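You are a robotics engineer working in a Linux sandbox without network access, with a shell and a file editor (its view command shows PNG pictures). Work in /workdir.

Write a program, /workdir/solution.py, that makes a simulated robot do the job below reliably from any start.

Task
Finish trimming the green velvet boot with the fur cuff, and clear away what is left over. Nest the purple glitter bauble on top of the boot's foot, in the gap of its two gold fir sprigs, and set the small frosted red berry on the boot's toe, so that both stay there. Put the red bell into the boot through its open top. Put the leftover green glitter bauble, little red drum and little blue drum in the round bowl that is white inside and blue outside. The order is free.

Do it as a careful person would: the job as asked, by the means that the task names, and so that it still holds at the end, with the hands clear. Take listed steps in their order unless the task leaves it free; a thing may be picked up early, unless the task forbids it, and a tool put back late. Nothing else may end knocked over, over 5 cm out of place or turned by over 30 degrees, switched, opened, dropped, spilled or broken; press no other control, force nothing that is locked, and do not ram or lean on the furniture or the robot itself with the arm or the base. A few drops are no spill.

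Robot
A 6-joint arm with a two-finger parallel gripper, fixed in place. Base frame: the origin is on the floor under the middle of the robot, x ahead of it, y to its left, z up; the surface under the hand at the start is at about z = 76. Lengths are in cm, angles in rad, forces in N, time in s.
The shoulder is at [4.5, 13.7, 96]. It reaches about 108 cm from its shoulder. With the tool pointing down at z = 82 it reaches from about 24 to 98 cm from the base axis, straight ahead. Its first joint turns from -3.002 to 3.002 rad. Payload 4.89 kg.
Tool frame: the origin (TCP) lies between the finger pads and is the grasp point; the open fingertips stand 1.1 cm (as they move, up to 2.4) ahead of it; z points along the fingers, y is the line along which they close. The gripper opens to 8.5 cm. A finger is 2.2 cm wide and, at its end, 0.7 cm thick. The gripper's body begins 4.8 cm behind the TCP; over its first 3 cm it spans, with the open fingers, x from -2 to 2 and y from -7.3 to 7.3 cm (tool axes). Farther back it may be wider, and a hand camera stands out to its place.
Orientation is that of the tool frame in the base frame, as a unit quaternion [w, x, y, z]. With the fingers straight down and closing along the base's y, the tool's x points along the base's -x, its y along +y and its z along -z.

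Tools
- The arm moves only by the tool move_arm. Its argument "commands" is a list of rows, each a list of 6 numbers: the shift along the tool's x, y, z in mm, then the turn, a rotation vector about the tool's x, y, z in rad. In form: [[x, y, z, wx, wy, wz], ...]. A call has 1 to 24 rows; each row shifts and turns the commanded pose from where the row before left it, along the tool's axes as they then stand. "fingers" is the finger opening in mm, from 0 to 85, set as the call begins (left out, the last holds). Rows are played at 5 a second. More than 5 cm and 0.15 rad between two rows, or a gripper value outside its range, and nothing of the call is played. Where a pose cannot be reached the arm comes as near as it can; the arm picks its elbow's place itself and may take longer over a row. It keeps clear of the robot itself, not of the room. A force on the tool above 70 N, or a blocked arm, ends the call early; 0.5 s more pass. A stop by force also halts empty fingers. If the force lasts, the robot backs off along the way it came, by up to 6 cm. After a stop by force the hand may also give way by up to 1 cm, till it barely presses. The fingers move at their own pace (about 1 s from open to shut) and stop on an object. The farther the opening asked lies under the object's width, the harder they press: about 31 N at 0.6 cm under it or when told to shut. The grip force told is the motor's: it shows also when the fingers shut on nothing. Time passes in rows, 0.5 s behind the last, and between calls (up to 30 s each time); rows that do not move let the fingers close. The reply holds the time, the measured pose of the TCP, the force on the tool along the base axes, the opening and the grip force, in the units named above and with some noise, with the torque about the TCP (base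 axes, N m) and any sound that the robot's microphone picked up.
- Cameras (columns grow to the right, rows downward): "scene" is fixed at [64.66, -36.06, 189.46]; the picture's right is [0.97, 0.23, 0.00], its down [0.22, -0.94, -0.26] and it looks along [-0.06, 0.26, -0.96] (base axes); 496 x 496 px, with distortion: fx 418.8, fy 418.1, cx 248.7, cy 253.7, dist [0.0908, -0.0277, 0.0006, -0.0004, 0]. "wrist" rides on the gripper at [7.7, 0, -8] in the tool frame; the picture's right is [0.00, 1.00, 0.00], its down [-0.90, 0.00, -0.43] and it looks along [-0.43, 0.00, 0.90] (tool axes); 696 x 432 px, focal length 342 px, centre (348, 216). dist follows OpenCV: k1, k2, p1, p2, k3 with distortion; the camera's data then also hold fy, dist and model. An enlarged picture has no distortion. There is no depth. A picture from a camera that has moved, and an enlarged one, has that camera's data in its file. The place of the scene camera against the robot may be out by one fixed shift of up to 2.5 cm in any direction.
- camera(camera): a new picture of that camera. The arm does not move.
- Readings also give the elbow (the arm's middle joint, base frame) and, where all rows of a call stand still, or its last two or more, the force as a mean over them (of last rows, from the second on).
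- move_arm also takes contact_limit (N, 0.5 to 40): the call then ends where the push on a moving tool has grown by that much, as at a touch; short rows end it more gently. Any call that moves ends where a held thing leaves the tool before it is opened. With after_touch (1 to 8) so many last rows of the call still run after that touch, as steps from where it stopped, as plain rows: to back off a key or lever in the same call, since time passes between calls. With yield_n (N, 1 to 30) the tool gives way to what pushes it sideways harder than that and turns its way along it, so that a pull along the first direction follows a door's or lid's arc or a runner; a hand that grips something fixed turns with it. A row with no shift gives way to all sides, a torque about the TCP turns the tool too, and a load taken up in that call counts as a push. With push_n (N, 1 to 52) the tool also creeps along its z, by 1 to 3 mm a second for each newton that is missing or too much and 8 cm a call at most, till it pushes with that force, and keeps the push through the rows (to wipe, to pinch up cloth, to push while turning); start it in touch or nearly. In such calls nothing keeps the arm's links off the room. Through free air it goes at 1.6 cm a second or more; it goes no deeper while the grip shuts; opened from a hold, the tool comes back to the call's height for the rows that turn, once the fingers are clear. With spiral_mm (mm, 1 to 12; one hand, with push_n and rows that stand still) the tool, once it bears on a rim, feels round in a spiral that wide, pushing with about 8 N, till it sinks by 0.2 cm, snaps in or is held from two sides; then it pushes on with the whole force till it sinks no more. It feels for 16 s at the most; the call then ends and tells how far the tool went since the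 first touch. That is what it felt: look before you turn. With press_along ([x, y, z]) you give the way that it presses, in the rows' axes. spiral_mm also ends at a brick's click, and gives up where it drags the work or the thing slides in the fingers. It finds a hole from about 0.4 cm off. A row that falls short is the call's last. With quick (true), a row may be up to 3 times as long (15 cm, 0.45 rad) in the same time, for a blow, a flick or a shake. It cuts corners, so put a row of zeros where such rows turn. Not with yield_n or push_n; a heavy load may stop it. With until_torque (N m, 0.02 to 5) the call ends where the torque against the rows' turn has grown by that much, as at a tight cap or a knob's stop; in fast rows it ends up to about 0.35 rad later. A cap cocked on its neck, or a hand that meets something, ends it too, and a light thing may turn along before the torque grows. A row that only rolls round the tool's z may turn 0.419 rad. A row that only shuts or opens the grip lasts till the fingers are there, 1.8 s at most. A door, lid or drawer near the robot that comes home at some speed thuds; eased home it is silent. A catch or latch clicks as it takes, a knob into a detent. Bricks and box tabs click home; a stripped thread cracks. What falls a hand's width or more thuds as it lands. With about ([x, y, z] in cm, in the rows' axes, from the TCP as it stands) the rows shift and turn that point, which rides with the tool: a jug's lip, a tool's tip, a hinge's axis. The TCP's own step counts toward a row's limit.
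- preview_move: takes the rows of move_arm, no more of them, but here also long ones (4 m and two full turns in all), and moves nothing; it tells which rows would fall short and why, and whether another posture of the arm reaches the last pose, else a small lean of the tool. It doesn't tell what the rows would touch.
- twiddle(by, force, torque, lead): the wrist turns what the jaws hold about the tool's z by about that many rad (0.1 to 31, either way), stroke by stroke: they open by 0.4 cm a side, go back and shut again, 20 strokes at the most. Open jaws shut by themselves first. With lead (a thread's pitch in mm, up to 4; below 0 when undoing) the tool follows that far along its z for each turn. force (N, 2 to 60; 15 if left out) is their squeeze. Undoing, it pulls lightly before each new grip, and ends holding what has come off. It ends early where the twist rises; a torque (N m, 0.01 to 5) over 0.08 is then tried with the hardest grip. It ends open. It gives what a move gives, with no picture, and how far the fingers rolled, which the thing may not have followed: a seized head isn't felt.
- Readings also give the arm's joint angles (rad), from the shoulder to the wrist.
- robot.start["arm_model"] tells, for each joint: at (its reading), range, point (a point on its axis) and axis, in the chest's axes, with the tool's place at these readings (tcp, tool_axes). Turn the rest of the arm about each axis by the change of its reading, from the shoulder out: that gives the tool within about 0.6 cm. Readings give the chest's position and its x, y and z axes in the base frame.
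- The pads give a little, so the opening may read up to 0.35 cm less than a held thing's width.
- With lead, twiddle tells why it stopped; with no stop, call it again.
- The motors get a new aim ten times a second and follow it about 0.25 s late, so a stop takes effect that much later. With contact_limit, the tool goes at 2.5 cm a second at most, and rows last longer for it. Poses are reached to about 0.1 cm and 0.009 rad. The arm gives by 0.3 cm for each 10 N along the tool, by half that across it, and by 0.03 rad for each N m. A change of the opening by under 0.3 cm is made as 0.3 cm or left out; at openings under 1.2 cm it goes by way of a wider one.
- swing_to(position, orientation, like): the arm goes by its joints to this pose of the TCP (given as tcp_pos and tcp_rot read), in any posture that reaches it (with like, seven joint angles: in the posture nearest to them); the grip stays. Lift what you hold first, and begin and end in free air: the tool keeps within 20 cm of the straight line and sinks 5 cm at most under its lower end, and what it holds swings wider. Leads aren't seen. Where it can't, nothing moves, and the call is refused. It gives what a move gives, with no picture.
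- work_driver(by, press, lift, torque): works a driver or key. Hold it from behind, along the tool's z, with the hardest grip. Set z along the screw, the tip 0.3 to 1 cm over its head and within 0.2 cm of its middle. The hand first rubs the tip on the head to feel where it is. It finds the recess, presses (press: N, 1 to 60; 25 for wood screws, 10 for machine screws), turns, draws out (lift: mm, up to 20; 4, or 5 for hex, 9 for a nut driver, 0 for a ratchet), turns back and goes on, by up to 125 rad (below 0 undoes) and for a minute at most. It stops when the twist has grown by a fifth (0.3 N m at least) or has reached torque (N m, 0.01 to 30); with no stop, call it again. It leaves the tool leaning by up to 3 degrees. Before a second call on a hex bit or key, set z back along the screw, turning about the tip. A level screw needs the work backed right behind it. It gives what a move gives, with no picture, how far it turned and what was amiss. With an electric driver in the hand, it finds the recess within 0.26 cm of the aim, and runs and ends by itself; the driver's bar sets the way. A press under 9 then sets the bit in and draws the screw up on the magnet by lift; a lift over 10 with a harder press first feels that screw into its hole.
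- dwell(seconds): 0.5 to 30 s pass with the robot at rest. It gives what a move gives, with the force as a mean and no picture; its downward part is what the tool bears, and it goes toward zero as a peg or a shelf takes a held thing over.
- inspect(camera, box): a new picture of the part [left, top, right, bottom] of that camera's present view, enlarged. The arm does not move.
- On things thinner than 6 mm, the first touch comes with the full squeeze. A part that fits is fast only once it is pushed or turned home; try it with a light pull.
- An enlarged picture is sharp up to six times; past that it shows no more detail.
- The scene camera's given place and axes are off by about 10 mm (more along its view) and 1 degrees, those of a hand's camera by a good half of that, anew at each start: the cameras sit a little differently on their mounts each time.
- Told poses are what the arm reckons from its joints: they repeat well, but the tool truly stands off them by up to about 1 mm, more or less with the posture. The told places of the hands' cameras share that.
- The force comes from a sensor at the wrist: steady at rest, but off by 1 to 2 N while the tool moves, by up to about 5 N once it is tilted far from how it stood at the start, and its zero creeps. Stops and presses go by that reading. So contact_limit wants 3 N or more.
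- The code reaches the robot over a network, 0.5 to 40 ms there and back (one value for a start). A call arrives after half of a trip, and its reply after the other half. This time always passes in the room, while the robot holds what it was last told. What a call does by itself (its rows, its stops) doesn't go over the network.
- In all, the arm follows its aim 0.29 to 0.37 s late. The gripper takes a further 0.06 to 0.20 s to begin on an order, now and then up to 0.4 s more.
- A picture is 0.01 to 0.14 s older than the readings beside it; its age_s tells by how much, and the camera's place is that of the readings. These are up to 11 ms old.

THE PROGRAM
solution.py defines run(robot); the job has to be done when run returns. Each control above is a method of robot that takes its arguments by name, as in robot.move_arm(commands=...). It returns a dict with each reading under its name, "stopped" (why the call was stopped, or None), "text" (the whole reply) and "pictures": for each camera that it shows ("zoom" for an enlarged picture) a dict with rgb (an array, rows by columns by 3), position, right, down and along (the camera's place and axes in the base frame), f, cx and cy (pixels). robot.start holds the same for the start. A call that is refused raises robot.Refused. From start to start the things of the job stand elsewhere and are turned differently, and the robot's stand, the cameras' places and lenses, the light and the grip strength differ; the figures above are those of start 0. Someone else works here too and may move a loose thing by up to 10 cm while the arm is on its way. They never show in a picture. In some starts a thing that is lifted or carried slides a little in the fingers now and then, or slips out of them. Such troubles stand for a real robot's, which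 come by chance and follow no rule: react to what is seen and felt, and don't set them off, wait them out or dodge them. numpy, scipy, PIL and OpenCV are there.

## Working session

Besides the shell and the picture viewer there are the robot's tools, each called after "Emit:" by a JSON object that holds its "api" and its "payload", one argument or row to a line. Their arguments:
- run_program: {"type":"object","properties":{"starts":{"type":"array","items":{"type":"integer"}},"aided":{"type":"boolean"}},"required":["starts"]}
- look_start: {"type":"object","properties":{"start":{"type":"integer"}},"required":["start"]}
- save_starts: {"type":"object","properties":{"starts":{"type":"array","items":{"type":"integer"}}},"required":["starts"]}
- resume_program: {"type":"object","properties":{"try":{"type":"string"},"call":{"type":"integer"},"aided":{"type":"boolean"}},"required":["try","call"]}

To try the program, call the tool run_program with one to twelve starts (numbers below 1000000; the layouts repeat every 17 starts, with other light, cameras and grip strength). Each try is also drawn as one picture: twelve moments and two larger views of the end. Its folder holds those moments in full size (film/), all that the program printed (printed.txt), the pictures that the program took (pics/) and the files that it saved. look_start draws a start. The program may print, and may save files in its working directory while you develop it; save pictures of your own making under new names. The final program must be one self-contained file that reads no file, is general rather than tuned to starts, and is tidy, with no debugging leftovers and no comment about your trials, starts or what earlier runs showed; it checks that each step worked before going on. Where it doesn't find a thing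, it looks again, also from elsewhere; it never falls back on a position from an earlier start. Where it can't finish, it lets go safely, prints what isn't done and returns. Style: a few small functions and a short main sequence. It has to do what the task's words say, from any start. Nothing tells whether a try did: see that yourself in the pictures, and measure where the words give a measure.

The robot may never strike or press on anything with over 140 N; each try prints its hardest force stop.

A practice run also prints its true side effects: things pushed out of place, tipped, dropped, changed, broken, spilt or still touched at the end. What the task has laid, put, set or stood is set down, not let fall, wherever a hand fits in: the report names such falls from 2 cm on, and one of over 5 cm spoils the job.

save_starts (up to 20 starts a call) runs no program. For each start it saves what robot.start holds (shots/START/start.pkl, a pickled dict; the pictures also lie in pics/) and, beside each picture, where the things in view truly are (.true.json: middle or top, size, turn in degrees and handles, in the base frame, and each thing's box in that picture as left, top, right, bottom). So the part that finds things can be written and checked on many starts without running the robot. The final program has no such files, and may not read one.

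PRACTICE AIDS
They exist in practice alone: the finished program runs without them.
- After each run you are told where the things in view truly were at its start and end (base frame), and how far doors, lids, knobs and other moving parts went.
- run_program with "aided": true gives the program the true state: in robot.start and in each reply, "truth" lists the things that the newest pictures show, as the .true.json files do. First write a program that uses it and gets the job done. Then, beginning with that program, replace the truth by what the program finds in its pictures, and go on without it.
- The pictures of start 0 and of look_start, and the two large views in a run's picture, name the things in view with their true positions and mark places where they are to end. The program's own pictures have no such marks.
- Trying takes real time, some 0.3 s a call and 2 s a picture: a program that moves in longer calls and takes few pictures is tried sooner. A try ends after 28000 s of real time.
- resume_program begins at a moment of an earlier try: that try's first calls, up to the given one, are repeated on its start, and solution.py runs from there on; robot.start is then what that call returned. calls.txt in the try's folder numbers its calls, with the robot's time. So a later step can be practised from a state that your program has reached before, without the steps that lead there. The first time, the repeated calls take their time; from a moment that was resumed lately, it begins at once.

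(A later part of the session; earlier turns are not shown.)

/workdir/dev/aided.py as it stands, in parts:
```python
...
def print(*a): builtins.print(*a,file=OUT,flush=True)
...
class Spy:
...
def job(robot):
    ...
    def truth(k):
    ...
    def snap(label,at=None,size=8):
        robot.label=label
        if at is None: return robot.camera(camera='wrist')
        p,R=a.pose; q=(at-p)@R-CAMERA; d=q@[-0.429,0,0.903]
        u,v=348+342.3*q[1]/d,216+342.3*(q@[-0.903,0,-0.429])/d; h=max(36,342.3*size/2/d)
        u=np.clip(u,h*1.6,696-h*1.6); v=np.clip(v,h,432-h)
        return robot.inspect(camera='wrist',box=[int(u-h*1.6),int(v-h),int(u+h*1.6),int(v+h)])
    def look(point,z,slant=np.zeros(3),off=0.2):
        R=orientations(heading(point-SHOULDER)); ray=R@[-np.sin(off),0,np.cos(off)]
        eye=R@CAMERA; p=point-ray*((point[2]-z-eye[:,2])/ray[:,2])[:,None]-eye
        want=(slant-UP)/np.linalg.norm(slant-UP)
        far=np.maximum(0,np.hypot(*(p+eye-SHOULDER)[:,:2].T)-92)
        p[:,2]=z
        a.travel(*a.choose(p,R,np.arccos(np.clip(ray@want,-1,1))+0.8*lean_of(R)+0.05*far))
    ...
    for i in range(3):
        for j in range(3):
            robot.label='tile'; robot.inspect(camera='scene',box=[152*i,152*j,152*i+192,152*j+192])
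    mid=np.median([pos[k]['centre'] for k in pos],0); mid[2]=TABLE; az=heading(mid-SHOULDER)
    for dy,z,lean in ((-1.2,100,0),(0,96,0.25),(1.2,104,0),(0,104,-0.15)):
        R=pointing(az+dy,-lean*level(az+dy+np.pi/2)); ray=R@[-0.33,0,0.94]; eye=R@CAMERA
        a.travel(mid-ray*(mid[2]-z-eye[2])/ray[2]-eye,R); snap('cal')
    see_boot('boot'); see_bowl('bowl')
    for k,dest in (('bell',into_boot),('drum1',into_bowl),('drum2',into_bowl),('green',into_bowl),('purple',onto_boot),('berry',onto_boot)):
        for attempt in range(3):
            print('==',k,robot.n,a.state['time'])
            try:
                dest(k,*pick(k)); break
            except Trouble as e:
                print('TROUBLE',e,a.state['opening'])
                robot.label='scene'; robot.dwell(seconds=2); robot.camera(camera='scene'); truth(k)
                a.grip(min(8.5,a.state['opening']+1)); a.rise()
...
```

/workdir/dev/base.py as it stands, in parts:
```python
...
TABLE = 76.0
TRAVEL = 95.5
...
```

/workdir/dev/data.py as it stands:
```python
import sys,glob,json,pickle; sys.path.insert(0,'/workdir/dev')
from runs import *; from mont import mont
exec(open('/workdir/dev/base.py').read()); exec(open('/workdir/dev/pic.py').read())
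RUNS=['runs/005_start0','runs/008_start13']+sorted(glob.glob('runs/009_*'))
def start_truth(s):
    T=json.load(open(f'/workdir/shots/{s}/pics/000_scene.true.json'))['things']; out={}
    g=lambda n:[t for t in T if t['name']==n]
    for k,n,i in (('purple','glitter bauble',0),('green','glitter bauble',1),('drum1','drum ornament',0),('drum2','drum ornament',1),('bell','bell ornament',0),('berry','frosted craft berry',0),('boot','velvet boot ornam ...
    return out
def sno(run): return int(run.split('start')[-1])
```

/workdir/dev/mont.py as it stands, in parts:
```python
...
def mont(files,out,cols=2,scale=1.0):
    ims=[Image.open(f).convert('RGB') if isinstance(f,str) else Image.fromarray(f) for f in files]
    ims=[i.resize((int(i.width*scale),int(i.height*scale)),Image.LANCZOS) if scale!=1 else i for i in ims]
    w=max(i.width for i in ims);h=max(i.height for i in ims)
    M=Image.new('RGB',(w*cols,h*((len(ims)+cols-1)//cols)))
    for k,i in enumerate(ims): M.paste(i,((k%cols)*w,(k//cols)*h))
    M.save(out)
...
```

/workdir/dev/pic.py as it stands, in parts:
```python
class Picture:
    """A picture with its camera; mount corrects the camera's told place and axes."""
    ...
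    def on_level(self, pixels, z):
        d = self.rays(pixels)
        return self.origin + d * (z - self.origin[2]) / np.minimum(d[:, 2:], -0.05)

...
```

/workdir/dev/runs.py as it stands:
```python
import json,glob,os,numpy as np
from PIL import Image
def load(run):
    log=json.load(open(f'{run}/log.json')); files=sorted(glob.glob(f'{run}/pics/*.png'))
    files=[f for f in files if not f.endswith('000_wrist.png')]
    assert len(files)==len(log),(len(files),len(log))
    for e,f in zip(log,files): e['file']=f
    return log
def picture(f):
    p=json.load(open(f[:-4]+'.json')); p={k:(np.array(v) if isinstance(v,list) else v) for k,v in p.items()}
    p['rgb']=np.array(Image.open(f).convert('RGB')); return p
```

View /workdir/view/t.png

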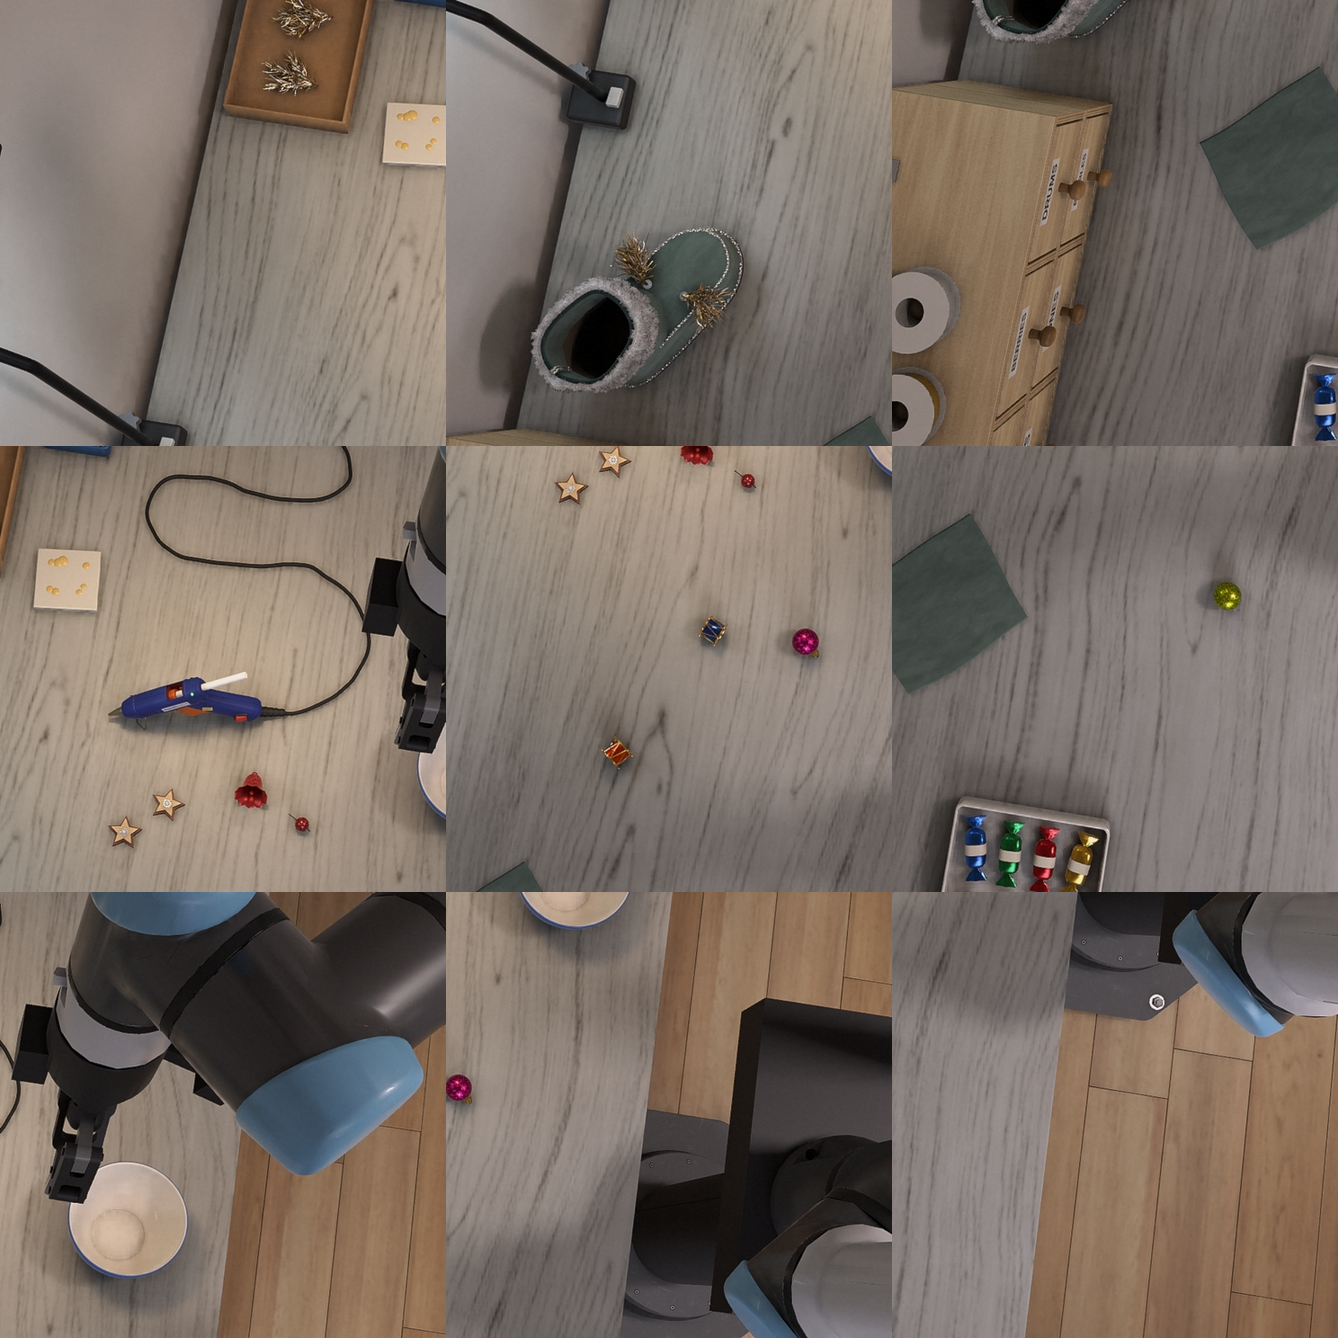

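```bash
cd /workdir && python - <<'E'
s=open('dev/aided.py').read()
i=s.index("    for k,dest in (('bell',into_boot)")
s=s[:i]+"""    for k in ('bell','drum1','drum2','green','purple','berry'):
        try:
            look(np.array(truth(k)['centre']),TRAVEL); snap('look '+k); snap('zoom '+k,np.array(truth(k)['centre']),7)
        except Trouble as e: print('TROUBLE',k,e)
"""
open('dev/survey.py','w').write(s)
E
cat dev/base.py dev/survey.py > solution.py
cat > dev/cal.py <<'E'
def calibrate(shots):
    """The error of the hand camera's mount, from the table's grain as it shows in several pictures."""
    sift, pairs = cv2.SIFT_create(contrastThreshold=0.01), []
    views = [Picture(shot) for shot in shots]
    marks = [sift.detectAndCompute(cv2.cvtColor(view.rgb, cv2.COLOR_RGB2GRAY), None) for view in views]
    for i, j in combinations(range(len(shots)), 2):
        matches = [a for a, b in cv2.BFMatcher().knnMatch(marks[i][1], marks[j][1], k=2) if a.distance < 0.8 * b.distance]
        a = np.reshape([marks[i][0][m.queryIdx].pt for m in matches], (-1, 2)) - OFF
        b = np.reshape([marks[j][0][m.trainIdx].pt for m in matches], (-1, 2)) - OFF
        agree = np.linalg.norm(views[i].on_level(a, TABLE) - views[j].on_level(b, TABLE), axis=1) < 3
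        pairs.append((i, j, a[agree], b[agree]))

    def misfit(mount):
        views = [Picture(shot, mount) for shot in shots]
        gaps = [views[i].on_level(a, TABLE) - views[j].on_level(b, TABLE) for i, j, a, b in pairs]
        return np.r_[np.concatenate(gaps)[:, :2].ravel(), mount * [0.05, 0.05, 0.05, 3, 3, 3]]
    mount = np.zeros(6)
    for scale in (0.5, 0.15, 0.05):
        mount = least_squares(misfit, mount, loss="cauchy", f_scale=scale).x
    r=misfit(mount)
    return mount, [len(p[2]) for p in pairs], np.median(abs(r)), (abs(r)<0.1).mean()
E
cat > dev/t_cal.py <<'E'
from data import *
import time
exec(open('dev/cal.py').read()); OFF=0.25
M={}
for r in RUNS:
    L=load(r); t=time.time()
    m,n,res,fr=calibrate([picture(e['file']) for e in L if e['label']=='cal']); t=time.time()-t
    m2,n2,res2,fr2=calibrate([picture(e['file']) for e in L if e['label']=='cal' or e['label'].startswith('look')])
    print(r,m[:3].round(2),np.degrees(m[3:]).round(2),n,round(res,3),round(fr,2),round(t,1)); print('      all     ',m2[:3].round(2),np.degrees(m2[3:]).round(2),sum(n2),round(res2,3))
E
python dev/t_cal.py
```

```text
runs/005_start0 [0.26 0.45 1.07] [ 0.32  0.25 -0.49] [114, 187, 219, 71, 138, 214] 0.045 0.73 1.3
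      all      [0.35 0.41 0.85] [ 0.24  0.08 -0.33] 4787 0.049
runs/008_start13 [-0.59 -0.56 -0.62] [ 0.   -0.49  0.37] [172, 277, 401, 147, 256, 420] 0.042 0.8 0.9
      all      [-0.6  -0.58 -0.65] [-0.02 -0.49  0.39] 7685 0.04
runs/009_start1 [-0.13 -0.   -0.05] [-0.46 -0.09  0.02] [149, 189, 284, 105, 251, 286] 0.041 0.8 0.8
      all      [-0.14  0.01 -0.1 ] [-0.46 -0.06 -0.06] 4886 0.036
runs/009_start2 [-0.32  0.4   1.63] [-0.23  0.14  0.29] [187, 256, 413, 123, 300, 436] 0.028 0.8 1.1
      all      [-0.37  0.44  1.41] [-0.2   0.24  0.05] 6633 0.038
runs/009_start3 [-0.01 -0.13  2.31] [-0.19 -0.05  0.  ] [61, 95, 130, 54, 99, 159] 0.055 0.65 1.2
      all      [ 0.08 -0.01  1.93] [-0.07 -0.21  0.12] 2674 0.058
runs/009_start5 [-0.17  0.15 -0.49] [-0.06 -0.3  -0.62] [69, 101, 147, 50, 104, 123] 0.043 0.72 0.8
      all      [-0.16  0.14 -0.68] [-0.1  -0.3  -0.61] 2855 0.043
runs/009_start6 [-0.2  -0.54  1.11] [-0.59 -0.58 -0.11] [144, 205, 322, 114, 228, 372] 0.037 0.77 0.8
      all      [-0.1  -0.49  0.76] [-0.56 -0.75  0.13] 5457 0.04
runs/009_start7 [-0.68 -0.35  0.34] [ 0.25  0.12 -0.21] [113, 185, 252, 81, 187, 251] 0.054 0.71 1.1
      all      [-0.59 -0.29  0.01] [ 0.29 -0.01 -0.05] 5373 0.051
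runs/009_start8 [ 0.42 -0.04 -0.23] [0.01 0.25 0.12] [200, 221, 453, 135, 379, 424] 0.03 0.87 0.9
      all      [ 0.35 -0.03 -0.41] [0.02 0.4  0.05] 6772 0.035
runs/009_start9 [ 0.06  0.18 -0.32] [-0.51 -0.35  1.54] [158, 180, 334, 113, 237, 356] 0.05 0.71 1.1
      all      [-0.04  0.3  -0.46] [-0.37 -0.1   0.79] 4602 0.049
```

Emit:
{"api": "run_program", "payload": {
  "starts": [27,28,29,31,32,33,17,21,35,36,37,39],
  "aided": true
}}

```text
start 27: the program ran to its end; ended at 39 s after 47 calls; force stops 0; side effects: none; picture: runs/010_start27/film.png
truly, at the start (base frame, cm): glitter bauble middle [28.3, -27.6, 77.5], turned -38.0 degrees; gap between the sprigs top [62.5, -48.0, 82.0], turned 51.0 degrees; frosted craft berry middle [31.6, -66.7, 76.8], turned 176.0 degrees; boot toe top [64.8, -46.1, 82.0], turned 51.0 degrees; bell ornament middle [55.0, -74.4, 77.7], turned 118.0 degrees; velvet boot ornament middle [60.0, -51.3, 82.6], turned 51.0 degrees; drum ornament middle [66.8, -30.5, 77.3], turned -169.0 degrees; cereal bowl middle [11.5, -48.8, 78.7], turned -158.0 degrees; drum ornament middle [38.4, -53.7, 77.3], turned -33.0 degrees; glitter bauble middle [32.2, -32.2, 77.5], turned -159.0 degrees; gold fir sprig middle [59.0, -46.8, 83.6], turned 51.0 degrees
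truly, at the end (base frame, cm): glitter bauble middle [28.3, -27.6, 77.5], turned -38.0 degrees; gap between the sprigs top [62.5, -48.0, 82.0], turned 51.0 degrees; frosted craft berry middle [31.6, -66.7, 76.8], turned 176.0 degrees; boot toe top [64.8, -46.1, 82.0], turned 51.0 degrees; bell ornament middle [55.0, -74.4, 77.7], turned 118.0 degrees; velvet boot ornament middle [60.0, -51.3, 82.6], turned 51.0 degrees; drum ornament middle [66.8, -30.5, 77.3], turned -169.0 degrees; cereal bowl middle [11.5, -48.8, 78.7], turned -158.0 degrees; drum ornament middle [38.4, -53.7, 77.3], turned -33.0 degrees; glitter bauble middle [32.2, -32.2, 77.5], turned -159.0 degrees; hot glue stick middle [27.6, -78.1, 83.4], turned -34.0 degrees; glue gun switch middle [25.1, -74.7, 78.2], turned to 12.0 degrees (shut -12.0, open 12.0); glue gun middle [28.5, -78.7, 80.0], turned -34.0 degrees; glue gun trigger middle [29.0, -79.0, 78.8], turned to -0.0 degrees (shut 0.0, open 20.0); wooden star middle [37.4, -71.9, 76.5], turned 145.0 degrees; glue gun stand middle [33.6, -82.2, 76.7], turned to -0.0 degrees (shut 55.0, open 0.0)
truly, parts that move: glue gun switch turns from -12 (shut) to 12 (open) degrees: 12 at the start, 12 to 12 on the way, 12 at the end; drums drawer slides from 0 (shut) to 115 (open) mm: 0 at the start, 0 to 0 on the way, 0 at the end; glue gun stand turns from 55 (shut) to 0 (open) degrees: -0 at the start, -0 to -0 on the way, -0 at the end; glue gun trigger turns from 0 (shut) to 20 (open) degrees: -0 at the start, -0 to -0 on the way, -0 at the end

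start 28: the program ran to its end; ended at 36 s after 47 calls; force stops 0; side effects: none; picture: runs/010_start28/film.png
truly, at the start (base frame, cm): glitter bauble middle [40.7, 1.1, 77.5], turned -64.0 degrees; gap between the sprigs top [89.6, 19.2, 82.0], turned -150.0 degrees; frosted craft berry middle [65.3, -9.4, 76.8], turned 130.0 degrees; boot toe top [86.8, 18.2, 82.0], turned -150.0 degrees; bell ornament middle [101.0, -12.8, 77.7], turned 175.0 degrees; velvet boot ornament middle [93.1, 21.4, 82.6], turned -150.0 degrees; drum ornament middle [72.1, 26.8, 77.3], turned 159.0 degrees; cereal bowl middle [35.0, -13.2, 78.7], turned 155.0 degrees; drum ornament middle [67.3, 23.7, 77.3], turned -20.0 degrees; glitter bauble middle [43.3, 37.1, 77.5], turned 46.0 degrees
truly, at the end (base frame, cm): glitter bauble middle [40.7, 1.1, 77.5], turned -64.0 degrees; gap between the sprigs top [89.6, 19.2, 82.0], turned -150.0 degrees; frosted craft berry middle [65.3, -9.4, 76.8], turned 130.0 degrees; boot toe top [86.8, 18.2, 82.0], turned -150.0 degrees; bell ornament middle [101.0, -12.8, 77.7], turned 175.0 degrees; velvet boot ornament middle [93.1, 21.4, 82.6], turned -150.0 degrees; drum ornament middle [72.1, 26.8, 77.3], turned 159.0 degrees; cereal bowl middle [35.0, -13.2, 78.7], turned 155.0 degrees; drum ornament middle [67.3, 23.7, 77.3], turned -20.0 degrees; glitter bauble middle [43.3, 37.1, 77.5], turned 46.0 degrees; hot glue stick middle [69.7, -20.7, 83.4], turned 11.0 degrees; wooden star middle [72.2, -9.4, 76.5], turned -170.0 degrees; wooden star middle [76.5, -5.4, 76.5], turned -158.0 degrees; glue gun middle [70.8, -20.5, 80.0], turned 11.0 degrees; gold fir sprig middle [86.9, 22.8, 83.4], turned -150.0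 degrees; gold fir sprig middle [92.4, 16.9, 83.6], turned -150.0 degrees
truly, parts that move: glue gun switch turns from -12 (shut) to 12 (open) degrees: 12 at the start, 12 to 12 on the way, 12 at the end; fill light switch turns from -12 (shut) to 12 (open) degrees: 12 at the start, 12 to 12 on the way, 12 at the end; drums drawer slides from 0 (shut) to 115 (open) mm: 0 at the start, 0 to 0 on the way, 0 at the end; baubles drawer slides from 0 (shut) to 115 (open) mm: 0 at the start, 0 to 0 on the way, 0 at the end; glue gun stand turns from 55 (shut) to 0 (open) degrees: -0 at the start, -0 to -0 on the way, -0 at the end

start 29: the program ran to its end; ended at 37 s after 47 calls; force stops 0; side effects: none; picture: runs/010_start29/film.png
truly, at the start (base frame, cm): glitter bauble middle [33.9, -20.3, 77.5], turned 69.0 degrees; gap between the sprigs top [68.0, -49.3, 82.0], turned 147.0 degrees; frosted craft berry middle [56.4, -47.0, 76.8], turned -137.0 degrees; boot toe top [65.9, -47.2, 82.0], turned 147.0 degrees; bell ornament middle [59.1, -79.5, 77.7], turned 105.0 degrees; velvet boot ornament middle [71.6, -51.4, 82.6], turned 147.0 degrees; drum ornament middle [38.4, -45.7, 77.3], turned -25.0 degrees; cereal bowl middle [15.1, -42.4, 78.7], turned -76.0 degrees; drum ornament middle [43.3, -41.6, 77.3], turned -53.0 degrees; glitter bauble middle [38.9, -16.1, 77.5], turned 125.0 degrees
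truly, at the end (base frame, cm): glitter bauble middle [33.9, -20.3, 77.5], turned 69.0 degrees; gap between the sprigs top [68.0, -49.3, 82.0], turned 147.0 degrees; frosted craft berry middle [56.4, -47.0, 76.8], turned -137.0 degrees; boot toe top [65.9, -47.2, 82.0], turned 147.0 degrees; bell ornament middle [59.1, -79.5, 77.7], turned 105.0 degrees; velvet boot ornament middle [71.6, -51.4, 82.6], turned 147.0 degrees; drum ornament middle [38.4, -45.7, 77.3], turned -25.0 degrees; cereal bowl middle [15.1, -42.4, 78.7], turned -76.0 degrees; drum ornament middle [43.3, -41.6, 77.3], turned -53.0 degrees; gold fir sprig middle [70.0, -45.2, 83.4], turned 147.0 degrees; gold fir sprig middle [67.2, -52.8, 83.6], turned 147.0 degrees; velvet offcut middle [79.8, -34.8, 76.1], its own corners [[71.7, -40.9, 76.1], [86.5, -41.8, 76.1], [87.7, -29.1, 76.1], [72.9, -28.2, 76.2]], 100% lying open; wooden star middle [43.2, -72.0, 76.5], turned 157.0 degrees; wooden star middle [37.4, -71.9, 76.5], turned 145.0 degrees
truly, parts that move: glue gun switch turns from -12 (shut) to 12 (open) degrees: 12 at the start, 12 to 12 on the way, 12 at the end; drums drawer slides from 0 (shut) to 115 (open) mm: 0 at the start, 0 to 0 on the way, 0 at the end; baubles drawer slides from 0 (shut) to 115 (open) mm: 0 at the start, 0 to 0 on the way, 0 at the end; fill light switch turns from -12 (shut) to 12 (open) degrees: 12 at the start, 12 to 12 on the way, 12 at the end

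start 31: the program ran to its end; ended at 42 s after 48 calls; force stops 0; side effects: none; picture: runs/010_start31/film.png
truly, at the start (base frame, cm): glitter bauble middle [33.3, -30.1, 77.5], turned -28.0 degrees; gap between the sprigs top [75.7, -55.3, 82.0], turned 32.0 degrees; frosted craft berry middle [31.6, -65.0, 76.8], turned -144.0 degrees; boot toe top [78.5, -54.3, 82.0], turned 32.0 degrees; bell ornament middle [52.3, -74.3, 77.7], turned 155.0 degrees; velvet boot ornament middle [72.3, -57.6, 82.6], turned 32.0 degrees; drum ornament middle [68.6, -23.9, 77.3], turned 137.0 degrees; cereal bowl middle [5.8, -47.7, 78.7], turned -164.0 degrees; drum ornament middle [53.5, -38.0, 77.3], turned 52.0 degrees; glitter bauble middle [44.0, -13.2, 77.5], turned -123.0 degrees; hot glue stick middle [31.2, -74.5, 83.4], turned -34.0 degrees
truly, at the end (base frame, cm): glitter bauble middle [33.3, -30.1, 77.5], turned -28.0 degrees; gap between the sprigs top [75.7, -55.3, 82.0], turned 32.0 degrees; frosted craft berry middle [31.6, -65.0, 76.8], turned -144.0 degrees; boot toe top [78.5, -54.3, 82.0], turned 32.0 degrees; bell ornament middle [52.3, -74.3, 77.7], turned 155.0 degrees; velvet boot ornament middle [72.3, -57.6, 82.6], turned 32.0 degrees; drum ornament middle [68.6, -23.9, 77.3], turned 137.0 degrees; cereal bowl middle [5.8, -47.7, 78.7], turned -164.0 degrees; drum ornament middle [53.5, -38.0, 77.3], turned 52.0 degrees; glitter bauble middle [44.0, -13.2, 77.5], turned -123.0 degrees; hot glue stick middle [31.2, -74.5, 83.4], turned -34.0 degrees; glue gun switch middle [28.7, -71.2, 78.2], turned to 12.0 degrees (shut -12.0, open 12.0); glue gun middle [32.1, -75.1, 80.0], turned -34.0 degrees; glue gun trigger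 middle [32.6, -75.5, 78.8], turned to -0.0 degrees (shut 0.0, open 20.0); wooden star middle [40.9, -68.3, 76.5], turned 145.0 degrees; glue gun stand middle [37.2, -78.7, 76.7], turned to -0.0 degrees (shut 55.0, open 0.0)
truly, parts that move: glue gun switch turns from -12 (shut) to 12 (open) degrees: 12 at the start, 12 to 12 on the way, 12 at the end; glue gun feed collar slides from 0 (shut) to 4 (open) mm: -0 at the start, -0 to -0 on the way, -0 at the end; glue gun trigger turns from 0 (shut) to 20 (open) degrees: -0 at the start, -0 to -0 on the way, -0 at the end; drums drawer slides from 0 (shut) to 115 (open) mm: 0 at the start, 0 to 0 on the way, 0 at the end; baubles drawer slides from 0 (shut) to 115 (open) mm: 0 at the start, 0 to 0 on the way, 0 at the end; fill light switch turns from -12 (shut) to 12 (open) degrees: 12 at the start, 12 to 12 on the way, 12 at the end; glue gun stand turns from 55 (shut) to 0 (open) degrees: -0 at the start, -0 to -0 on the way, -0 at the end

start 32: the program ran to its end; ended at 39 s after 48 calls; force stops 0; side effects: none; picture: runs/010_start32/film.png
truly, at the start (base frame, cm): glitter bauble middle [32.5, 0.5, 77.5], turned -41.0 degrees; gap between the sprigs top [70.8, 12.0, 82.0], turned 85.0 degrees; frosted craft berry middle [68.4, -11.1, 76.8], turned -34.0 degrees; boot toe top [71.7, 14.9, 82.0], turned 85.0 degrees; bell ornament middle [100.9, -14.4, 77.7], turned 133.0 degrees; velvet boot ornament middle [70.7, 8.0, 82.6], turned 85.0 degrees; drum ornament middle [79.5, 16.9, 77.3], turned 154.0 degrees; cereal bowl middle [39.7, -25.6, 78.7], turned 168.0 degrees; drum ornament middle [52.9, 8.1, 77.3], turned -141.0 degrees; glitter bauble middle [49.4, -6.3,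 77.5], turned -68.0 degrees; lamp shade middle [72.0, -40.2, 139.5], turned to 0.0 degrees (shut 0.0, open 40.0); hot glue stick middle [69.7, -30.7, 83.4], turned 11.0 degrees
truly, at the end (base frame, cm): glitter bauble middle [32.5, 0.5, 77.5], turned -41.0 degrees; gap between the sprigs top [70.8, 12.0, 82.0], turned 85.0 degrees; frosted craft berry middle [68.4, -11.1, 76.8], turned -34.0 degrees; boot toe top [71.7, 14.9, 82.0], turned 85.0 degrees; bell ornament middle [100.9, -14.4, 77.7], turned 133.0 degrees; velvet boot ornament middle [70.7, 8.0, 82.6], turned 85.0 degrees; drum ornament middle [79.5, 16.9, 77.3], turned 154.0 degrees; cereal bowl middle [39.7, -25.6, 78.7], turned 168.0 degrees; drum ornament middle [52.9, 8.1, 77.3], turned -141.0 degrees; glitter bauble middle [49.4, -6.3, 77.5], turned -68.0 degrees; hot glue stick middle [69.7, -30.7, 83.4], turned 11.0 degrees; wooden star middle [72.2, -19.4, 76.5], turned -170.0 degrees; wooden star middle [76.5, -15.4, 76.5], turned -158.0 degrees; glue gun middle [70.8, -30.5, 80.0], turned 11.0 degrees; glue gun switch middle [65.6, -30.1, 78.2], turned to 12.0 degrees (shut -12.0, open 12.0); glue gun trigger middle [71.4, -30.4, 78.8], turned to -0.0 degrees (shut 0.0, open 20.0)
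truly, parts that move: lamp shade turns from 0 (shut) to 40 (open) degrees: 0 at the start, 0 to 0 on the way, 0 at the end; glue gun switch turns from -12 (shut) to 12 (open) degrees: 12 at the start, 12 to 12 on the way, 12 at the end; fill light switch turns from -12 (shut) to 12 (open) degrees: 12 at the start, 12 to 12 on the way, 12 at the end; glue gun stand turns from 55 (shut) to 0 (open) degrees: -0 at the start, -0 to -0 on the way, -0 at the end; glue gun trigger turns from 0 (shut) to 20 (open) degrees: -0 at the start, -0 to -0 on the way, -0 at the end

start 33: the program ran to its end; ended at 39 s after 47 calls; force stops 0; side effects: none; picture: runs/010_start33/film.png
truly, at the start (base frame, cm): glitter bauble middle [34.9, -12.2, 77.5], turned -165.0 degrees; gap between the sprigs top [94.5, 12.3, 82.0], turned 179.0 degrees; frosted craft berry middle [57.3, -34.4, 76.8], turned 27.0 degrees; boot toe top [91.6, 13.0, 82.0], turned 179.0 degrees; bell ornament middle [62.7, -25.5, 77.7], turned 2.0 degrees; velvet boot ornament middle [98.6, 12.5, 82.6], turned 179.0 degrees; drum ornament middle [82.1, 8.4, 77.3], turned 76.0 degrees; cereal bowl middle [41.3, -23.7, 78.7], turned 175.0 degrees; drum ornament middle [68.8, -4.1, 77.3], turned -141.0 degrees; glitter bauble middle [30.2, 16.7, 77.5], turned -146.0 degrees; gold fir sprig middle [95.7, 8.9, 83.6], turned 179.0 degrees; gold fir sprig middle [94.0, 16.9, 83.4], turned 179.0 degrees
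truly, at the end (base frame, cm): glitter bauble middle [34.9, -12.2, 77.5], turned -165.0 degrees; gap between the sprigs top [94.5, 12.3, 82.0], turned 179.0 degrees; frosted craft berry middle [57.3, -34.4, 76.8], turned 27.0 degrees; boot toe top [91.6, 13.0, 82.0], turned 179.0 degrees; bell ornament middle [62.7, -25.5, 77.7], turned 2.0 degrees; velvet boot ornament middle [98.6, 12.5, 82.6], turned 179.0 degrees; drum ornament middle [82.1, 8.4, 77.3], turned 76.0 degrees; cereal bowl middle [41.3, -23.7, 78.7], turned 175.0 degrees; drum ornament middle [68.8, -4.1, 77.3], turned -141.0 degrees; glitter bauble middle [30.2, 16.7, 77.5], turned -146.0 degrees; hot glue stick middle [69.7, -35.7, 83.4], turned 11.0 degrees; glue gun switch middle [65.6, -35.1, 78.2], turned to 12.0 degrees (shut -12.0, open 12.0); glue gun middle [70.8, -35.5, 80.0], turned 11.0 degrees; glue gun cord middle [64.6, -58.7, 76.6]; wooden star middle [72.2, -24.4, 76.5], turned -170.0 degrees; wooden star middle [76.5, -20.4, 76.5], turned -158.0 degrees
truly, parts that move: glue gun switch turns from -12 (shut) to 12 (open) degrees: 12 at the start, 12 to 12 on the way, 12 at the end; glue gun trigger turns from 0 (shut) to 20 (open) degrees: -0 at the start, -0 to -0 on the way, -0 at the end; glue gun stand turns from 55 (shut) to 0 (open) degrees: -0 at the start, -0 to -0 on the way, -0 at the end; fill light switch turns from -12 (shut) to 12 (open) degrees: 12 at the start, 12 to 12 on the way, 12 at the end; drums drawer slides from 0 (shut) to 115 (open) mm: 0 at the start, 0 to 0 on the way, 0 at the end; baubles drawer slides from 0 (shut) to 115 (open) mm: 0 at the start, 0 to 0 on the way, 0 at the end

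start 17: the program ran to its end; ended at 40 s after 47 calls; force stops 0; side effects: none; picture: runs/010_start17/film.png
truly, at the start (base frame, cm): glitter bauble middle [30.8, 10.4, 77.5], turned 106.0 degrees; gap between the sprigs top [91.7, 4.7, 82.0], turned -52.0 degrees; frosted craft berry middle [66.1, 1.8, 76.8], turned 12.0 degrees; boot toe top [93.0, 2.1, 82.0], turned -52.0 degrees; bell ornament middle [101.4, -33.7, 77.7], turned -77.0 degrees; velvet boot ornament middle [89.0, 7.8, 82.6], turned -52.0 degrees; drum ornament middle [65.3, 18.0, 77.3], turned 150.0 degrees; cereal bowl middle [32.4, -17.3, 78.7], turned -170.0 degrees; drum ornament middle [51.6, 1.5, 77.3], turned 112.0 degrees; glitter bauble middle [40.8, 15.7, 77.5], turned 103.0 degrees
truly, at the end (base frame, cm): glitter bauble middle [30.8, 10.4, 77.5], turned 106.0 degrees; gap between the sprigs top [91.7, 4.7, 82.0], turned -52.0 degrees; frosted craft berry middle [66.1, 1.8, 76.8], turned 12.0 degrees; boot toe top [93.0, 2.1, 82.0], turned -52.0 degrees; bell ornament middle [101.4, -33.7, 77.7], turned -77.0 degrees; velvet boot ornament middle [89.0, 7.8, 82.6], turned -52.0 degrees; drum ornament middle [65.3, 18.0, 77.3], turned 150.0 degrees; cereal bowl middle [32.4, -17.3, 78.7], turned -170.0 degrees; drum ornament middle [51.6, 1.5, 77.3], turned 112.0 degrees; glitter bauble middle [40.8, 15.7, 77.5], turned 103.0 degrees; gold fir sprig middle [88.5, 1.5, 83.4], turned -52.0 degrees; gold fir sprig middle [93.6, 7.8, 83.6], turned -52.0 degrees; velvet offcut middle [76.1, 31.8, 76.1], its own corners [[74.6, 21.8, 76.1], [85.7, 31.6, 76.1], [77.6, 41.4, 76.1], [66.5, 31.6, 76.2]], 100% lying open; wooden star middle [76.5, -20.4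, 76.5], turned -158.0 degrees; wooden star middle [72.2, -24.4, 76.5], turned -170.0 degrees; hot glue stick middle [69.7, -35.7, 83.4], turned 11.0 degrees
truly, parts that move: fill light switch turns from -12 (shut) to 12 (open) degrees: 12 at the start, 12 to 12 on the way, 12 at the end; drums drawer slides from 0 (shut) to 115 (open) mm: 0 at the start, 0 to 0 on the way, 0 at the end; baubles drawer slides from 0 (shut) to 115 (open) mm: 0 at the start, 0 to 0 on the way, 0 at the end; glue gun stand turns from 55 (shut) to 0 (open) degrees: -0 at the start, -0 to -0 on the way, -0 at the end

start 21: the program ran to its end; ended at 32 s after 47 calls; force stops 0; side effects: none; picture: runs/010_start21/film.png
truly, at the start (base frame, cm): glitter bauble middle [31.1, 2.3, 77.5], turned -21.0 degrees; gap between the sprigs top [82.0, 2.6, 82.0], turned -154.0 degrees; frosted craft berry middle [57.6, 13.3, 76.8], turned -126.0 degrees; boot toe top [79.1, 1.8, 82.0], turned -154.0 degrees; bell ornament middle [67.8, -8.3, 77.7], turned -14.0 degrees; velvet boot ornament middle [85.6, 4.6, 82.6], turned -154.0 degrees; drum ornament middle [61.6, 8.1, 77.3], turned 156.0 degrees; cereal bowl middle [34.0, -26.4, 78.7], turned -63.0 degrees; drum ornament middle [54.5, 2.1, 77.3], turned 112.0 degrees; glitter bauble middle [45.2, -3.9, 77.5], turned 70.0 degrees; hot glue stick middle [69.7, -30.7, 83.4], turned 11.0 degrees; lamp shade middle [72.0, -40.2, 139.5], turned to 0.0 degrees (shut 0.0, open 40.0); glue gun middle [70.8, -30.5, 80.0], turned 11.0 degrees
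truly, at the end (base frame, cm): glitter bauble middle [31.1, 2.3, 77.5], turned -21.0 degrees; gap between the sprigs top [82.0, 2.6, 82.0], turned -154.0 degrees; frosted craft berry middle [57.6, 13.3, 76.8], turned -126.0 degrees; boot toe top [79.1, 1.8, 82.0], turned -154.0 degrees; bell ornament middle [67.8, -8.3, 77.7], turned -14.0 degrees; velvet boot ornament middle [85.6, 4.6, 82.6], turned -154.0 degrees; drum ornament middle [61.6, 8.1, 77.3], turned 156.0 degrees; cereal bowl middle [34.0, -26.4, 78.7], turned -63.0 degrees; drum ornament middle [54.5, 2.1, 77.3], turned 112.0 degrees; glitter bauble middle [45.2, -3.9, 77.5], turned 70.0 degrees; gold fir sprig middle [79.5, 6.3, 83.4], turned -154.0 degrees; gold fir sprig middle [84.7, 0.1, 83.6], turned -154.0 degrees; velvet offcut middle [76.1, 36.8, 76.1], its own corners [[74.6, 26.7, 76.1], [85.7, 36.6, 76.1], [77.7, 46.4, 76.1], [66.5, 36.6, 76.2]], 100% lying open; wooden star middle [76.5, -15.4, 76.5], turned -158.0 degrees; wooden star middle [72.2, -19.4, 76.5], turned -170.0 degrees
truly, parts that move: lamp shade turns from 0 (shut) to 40 (open) degrees: 0 at the start, 0 to 0 on the way, 0 at the end; glue gun switch turns from -12 (shut) to 12 (open) degrees: 12 at the start, 12 to 12 on the way, 12 at the end; glue gun trigger turns from 0 (shut) to 20 (open) degrees: -0 at the start, -0 to -0 on the way, -0 at the end; fill light switch turns from -12 (shut) to 12 (open) degrees: 12 at the start, 12 to 12 on the way, 12 at the end

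start 35: the program ran to its end; ended at 39 s after 47 calls; force stops 0; side effects: none; picture: runs/010_start35/film.png
truly, at the start (base frame, cm): glitter bauble middle [50.5, -2.3, 77.5], turned 92.0 degrees; gap between the sprigs top [80.0, -36.0, 82.0], turned 167.0 degrees; frosted craft berry middle [41.7, -45.3, 76.8], turned -56.0 degrees; boot toe top [77.2, -34.8, 82.0], turned 167.0 degrees; bell ornament middle [67.1, -75.7, 77.7], turned -145.0 degrees; velvet boot ornament middle [84.0, -36.7, 82.6], turned 167.0 degrees; drum ornament middle [74.5, -15.5, 77.3], turned -54.0 degrees; cereal bowl middle [27.6, -34.9, 78.7], turned -136.0 degrees; drum ornament middle [68.2, -12.0, 77.3], turned 167.0 degrees; glitter bauble middle [46.1, -13.9, 77.5], turned -179.0 degrees; lamp shade middle [43.7, -65.2, 139.5], turned to 0.0 degrees (shut 0.0, open 40.0)
truly, at the end (base frame, cm): glitter bauble middle [50.5, -2.3, 77.5], turned 92.0 degrees; gap between the sprigs top [80.0, -36.0, 82.0], turned 167.0 degrees; frosted craft berry middle [41.7, -45.3, 76.8], turned -56.0 degrees; boot toe top [77.2, -34.8, 82.0], turned 167.0 degrees; bell ornament middle [67.1, -75.7, 77.7], turned -145.0 degrees; velvet boot ornament middle [84.0, -36.7, 82.6], turned 167.0 degrees; drum ornament middle [74.5, -15.5, 77.3], turned -54.0 degrees; cereal bowl middle [27.6, -34.9, 78.7], turned -136.0 degrees; drum ornament middle [68.2, -12.0, 77.3], turned 167.0 degrees; glitter bauble middle [46.1, -13.9, 77.5], turned -179.0 degrees; hot glue stick middle [48.8, -56.8, 83.4], turned -34.0 degrees; glue gun switch middle [46.3, -53.5, 78.2], turned to 12.0 degrees (shut -12.0, open 12.0); glue gun middle [49.7, -57.4, 80.0], turned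 -34.0 degrees; glue gun trigger middle [50.2, -57.8, 78.8], turned to -0.0 degrees (shut 0.0, open 20.0); wooden star middle [58.6, -50.6, 76.5], turned 145.0 degrees; glue gun stand middle [54.9, -61.0, 76.7], turned to -0.0 degrees (shut 55.0, open 0.0)
truly, parts that move: lamp shade turns from 0 (shut) to 40 (open) degrees: 0 at the start, 0 to 0 on the way, 0 at the end; glue gun switch turns from -12 (shut) to 12 (open) degrees: 12 at the start, 12 to 12 on the way, 12 at the end; fill light switch turns from -12 (shut) to 12 (open) degrees: 12 at the start, 12 to 12 on the way, 12 at the end; glue gun trigger turns from 0 (shut) to 20 (open) degrees: -0 at the start, -0 to -0 on the way, -0 at the end; glue gun stand turns from 55 (shut) to 0 (open) degrees: -0 at the start, -0 to -0 on the way, -0 at the end

start 36: the program ran to its end; ended at 39 s after 48 calls; force stops 0; side effects: none; picture: runs/010_start36/film.png
truly, at the start (base frame, cm): glitter bauble middle [47.6, -6.6, 77.5], turned 146.0 degrees; gap between the sprigs top [96.9, 10.3, 82.0], turned -123.0 degrees; frosted craft berry middle [57.2, -24.5, 76.8], turned -31.0 degrees; boot toe top [94.8, 8.2, 82.0], turned -123.0 degrees; bell ornament middle [63.1, -27.6, 77.7], turned -90.0 degrees; velvet boot ornament middle [98.9, 13.9, 82.6], turned -123.0 degrees; drum ornament middle [66.5, 8.6, 77.3], turned 52.0 degrees; cereal bowl middle [39.1, -32.0, 78.7], turned -14.0 degrees; drum ornament middle [58.2, -6.5, 77.3], turned -23.0 degrees; glitter bauble middle [45.7, 26.1, 77.5], turned 137.0 degrees; velvet offcut middle [76.1, 31.8, 76.1], its own corners [[74.6, 21.8, 76.1], [85.7, 31.6, 76.1], [77.6, 41.4, 76.1], [66.5, 31.6, 76.2]], 100% lying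 open
truly, at the end (base frame, cm): glitter bauble middle [47.6, -6.6, 77.5], turned 146.0 degrees; gap between the sprigs top [96.9, 10.3, 82.0], turned -123.0 degrees; frosted craft berry middle [57.2, -24.5, 76.8], turned -31.0 degrees; boot toe top [94.8, 8.2, 82.0], turned -123.0 degrees; bell ornament middle [63.1, -27.6, 77.7], turned -90.0 degrees; velvet boot ornament middle [98.9, 13.9, 82.6], turned -123.0 degrees; drum ornament middle [66.5, 8.6, 77.3], turned 52.0 degrees; cereal bowl middle [39.1, -32.0, 78.7], turned -14.0 degrees; drum ornament middle [58.2, -6.5, 77.3], turned -23.0 degrees; glitter bauble middle [45.7, 26.1, 77.5], turned 137.0 degrees; hot glue stick middle [69.7, -35.7, 83.4], turned 11.0 degrees; wooden star middle [72.2, -24.4, 76.5], turned -170.0 degrees; glue gun switch middle [65.6, -35.1, 78.2], turned to 12.0 degrees (shut -12.0, open 12.0); glue gun middle [70.8, -35.5, 80.0], turned 11.0 degrees; glue gun trigger middle [71.4, -35.4, 78.8], turned to -0.0 degrees (shut 0.0, open 20.0); wooden star middle [76.5, -20.4, 76.5], turned -158.0 degrees
truly, parts that move: glue gun stand turns from 55 (shut) to 0 (open) degrees: -0 at the start, -0 to -0 on the way, -0 at the end; glue gun switch turns from -12 (shut) to 12 (open) degrees: 12 at the start, 12 to 12 on the way, 12 at the end; glue gun trigger turns from 0 (shut) to 20 (open) degrees: -0 at the start, -0 to -0 on the way, -0 at the end; drums drawer slides from 0 (shut) to 115 (open) mm: 0 at the start, 0 to 0 on the way, 0 at the end; baubles drawer slides from 0 (shut) to 115 (open) mm: 0 at the start, 0 to 0 on the way, 0 at the end; fill light switch turns from -12 (shut) to 12 (open) degrees: 12 at the start, 12 to 12 on the way, 12 at the end

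start 37: the program ran to its end; ended at 39 s after 48 calls; force stops 0; side effects: none; picture: runs/010_start37/film.png
truly, at the start (base frame, cm): glitter bauble middle [44.6, 4.4, 77.5], turned -30.0 degrees; gap between the sprigs top [90.0, 9.3, 82.0], turned 74.0 degrees; frosted craft berry middle [74.5, -6.5, 76.8], turned -143.0 degrees; boot toe top [91.4, 11.9, 82.0], turned 74.0 degrees; bell ornament middle [100.1, -28.7, 77.7], turned -20.0 degrees; velvet boot ornament middle [89.1, 5.3, 82.6], turned 74.0 degrees; drum ornament middle [71.5, 8.3, 77.3], turned 74.0 degrees; cereal bowl middle [44.2, -43.8, 78.7], turned 1.0 degrees; drum ornament middle [55.8, 4.4, 77.3], turned -90.0 degrees; glitter bauble middle [44.4, -3.3, 77.5], turned 109.0 degrees
truly, at the end (base frame, cm): glitter bauble middle [44.6, 4.4, 77.5], turned -30.0 degrees; gap between the sprigs top [90.0, 9.3, 82.0], turned 74.0 degrees; frosted craft berry middle [74.5, -6.5, 76.8], turned -143.0 degrees; boot toe top [91.4, 11.9, 82.0], turned 74.0 degrees; bell ornament middle [100.1, -28.7, 77.7], turned -20.0 degrees; velvet boot ornament middle [89.1, 5.3, 82.6], turned 74.0 degrees; drum ornament middle [71.5, 8.3, 77.3], turned 74.0 degrees; cereal bowl middle [44.2, -43.8, 78.7], turned 1.0 degrees; drum ornament middle [55.8, 4.4, 77.3], turned -90.0 degrees; glitter bauble middle [44.4, -3.3, 77.5], turned 109.0 degrees; wooden star middle [76.5, -20.4, 76.5], turned -158.0 degrees; wooden star middle [72.2, -24.4, 76.5], turned -170.0 degrees; gold fir sprig middle [86.4, 9.0, 83.6], turned 74.0 degrees; hot glue stick middle [69.7, -35.7, 83.4], turned 11.0 degrees; glue gun middle [70.8, -35.5, 80.0], turned 11.0 degrees; glue gun trigger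 middle [71.4, -35.4, 78.8], turned to -0.0 degrees (shut 0.0, open 20.0)
truly, parts that move: glue gun switch turns from -12 (shut) to 12 (open) degrees: 12 at the start, 12 to 12 on the way, 12 at the end; fill light switch turns from -12 (shut) to 12 (open) degrees: 12 at the start, 12 to 12 on the way, 12 at the end; glue gun stand turns from 55 (shut) to 0 (open) degrees: -0 at the start, -0 to -0 on the way, -0 at the end; glue gun trigger turns from 0 (shut) to 20 (open) degrees: -0 at the start, -0 to -0 on the way, -0 at the end

start 39: the program ran to its end; ended at 38 s after 47 calls; force stops 0; side effects: none; picture: runs/010_start39/film.png
truly, at the start (base frame, cm): glitter bauble middle [30.9, 11.4, 77.5], turned 5.0 degrees; gap between the sprigs top [82.1, 10.0, 82.0], turned -38.0 degrees; frosted craft berry middle [63.9, -2.4, 76.8], turned 131.0 degrees; boot toe top [84.0, 7.7, 82.0], turned -38.0 degrees; bell ornament middle [85.5, -36.5, 77.7], turned -9.0 degrees; velvet boot ornament middle [78.8, 12.4, 82.6], turned -38.0 degrees; drum ornament middle [58.9, 21.3, 77.3], turned 34.0 degrees; cereal bowl middle [32.5, -12.5, 78.7], turned -77.0 degrees; drum ornament middle [58.9, 13.2, 77.3], turned 103.0 degrees; glitter bauble middle [43.6, 19.2, 77.5], turned -27.0 degrees; lamp shade middle [72.0, -40.2, 139.5], turned to 0.0 degrees (shut 0.0, open 40.0); hot glue stick middle [69.7, -30.7, 83.4], turned 11.0 degrees
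truly, at the end (base frame, cm): gap between the sprigs top [82.1, 10.0, 82.0], turned -38.0 degrees; frosted craft berry middle [63.9, -2.4, 76.8], turned 131.0 degrees; boot toe top [84.0, 7.7, 82.0], turned -38.0 degrees; bell ornament middle [85.5, -36.5, 77.7], turned -9.0 degrees; velvet boot ornament middle [78.8, 12.4, 82.6], turned -38.0 degrees; drum ornament middle [58.9, 21.3, 77.3], turned 34.0 degrees; cereal bowl middle [32.5, -12.5, 78.7], turned -77.0 degrees; drum ornament middle [58.9, 13.2, 77.3], turned 103.0 degrees; glitter bauble middle [43.6, 19.2, 77.5], turned -27.0 degrees; gold fir sprig middle [79.8, 6.1, 83.4], turned -38.0 degrees; gold fir sprig middle [83.2, 13.4, 83.6], turned -38.0 degrees; wooden star middle [76.5, -15.4, 76.5], turned -158.0 degrees; wooden star middle [72.2, -19.4, 76.5], turned -170.0 degrees; hot glue stick middle [69.7, -30.7, 83.4], turned 11.0 degrees; glue gun middle [70.8, -30.5, 80.0], turned 11.0 degrees; velvet offcut middle [76.1, 36.8, 76.1], its own corners [[74.6, 26.7, 76.1], [85.7, 36.6, 76.1], [77.7, 46.4, 76.1], [66.5, 36.6, 76.2]], 100% lying open
truly, parts that move: lamp shade turns from 0 (shut) to 40 (open) degrees: 0 at the start, 0 to 0 on the way, 0 at the end; glue gun feed collar slides from 0 (shut) to 4 (open) mm: -0 at the start, -0 to -0 on the way, -0 at the end; fill light switch turns from -12 (shut) to 12 (open) degrees: 12 at the start, 12 to 12 on the way, 12 at the end; drums drawer slides from 0 (shut) to 115 (open) mm: 0 at the start, 0 to 0 on the way, 0 at the end; glue gun stand turns from 55 (shut) to 0 (open) degrees: -0 at the start, -0 to -0 on the way, -0 at the end; glue gun trigger turns from 0 (shut) to 20 (open) degrees: -0 at the start, -0 to -0 on the way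, -0 at the end
```

```bash
cd /workdir && sed -i "s#^RUNS=.*#RUNS=['runs/005_start0','runs/008_start13']+sorted(glob.glob('runs/009_*'))+sorted(glob.glob('runs/010_*'))#" dev/data.py && python - <<'E'
import sys; sys.path.insert(0,'dev')
from data import *
for s in (0,4,1,2): print(s,{k:(v['centre'][:2],v['yaw']) for k,v in start_truth(s).items()})
ims=[]
for r in RUNS[2::2]:
    L=load(r)
    for k in ('bell','drum1','drum2','green','purple','berry'):
        e=[e for e in L if e['label']=='zoom '+k][0]
        ims.append(picture(e['file'])['rgb'][:,132:564])
mont(ims[:36],'view/t.png',6,0.55)
E
grep -l TROUBLE runs/010*/log.txt
```

```text
0 {'purple': ([30.8, 10.4], 106.0), 'green': ([40.8, 15.7], 103.0), 'drum1': ([65.3, 18.0], 150.0), 'drum2': ([51.6, 1.5], 112.0), 'bell': ([101.4, -33.7], -77.0), 'berry': ([66.1, 1.8], 12.0), 'boot': ([89.0, 7.8], -52.0), 'bowl': ([32.4, -17.3], -170.0)}
4 {'purple': ([31.1, 2.3], -21.0), 'green': ([45.2, -3.9], 70.0), 'drum1': ([61.6, 8.1], 156.0), 'drum2': ([54.5, 2.1], 112.0), 'bell': ([67.8, -8.3], -14.0), 'berry': ([57.6, 13.3], -126.0), 'boot': ([85.6, 4.6], -154.0), 'bowl': ([34.0, -26.4], -63.0)}
1 {'purple': ([50.5, -2.3], 92.0), 'green': ([46.1, -13.9], -179.0), 'drum1': ([74.5, -15.5], -54.0), 'drum2': ([68.2, -12.0], 167.0), 'bell': ([67.1, -75.7], -145.0), 'berry': ([41.7, -45.3], -56.0), 'boot': ([84.0, -36.7], 167.0), 'bowl': ([27.6, -34.9], -136.0)}
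2 {'purple': ([47.6, -6.6], 146.0), 'green': ([45.7, 26.1], 137.0), 'drum1': ([66.5, 8.6], 52.0), 'drum2': ([58.2, -6.5], -23.0), 'bell': ([63.1, -27.6], -90.0), 'berry': ([57.2, -24.5], -31.0), 'boot': ([98.9, 13.9], -123.0), 'bowl': ([39.1, -32.0], -14.0)}
```

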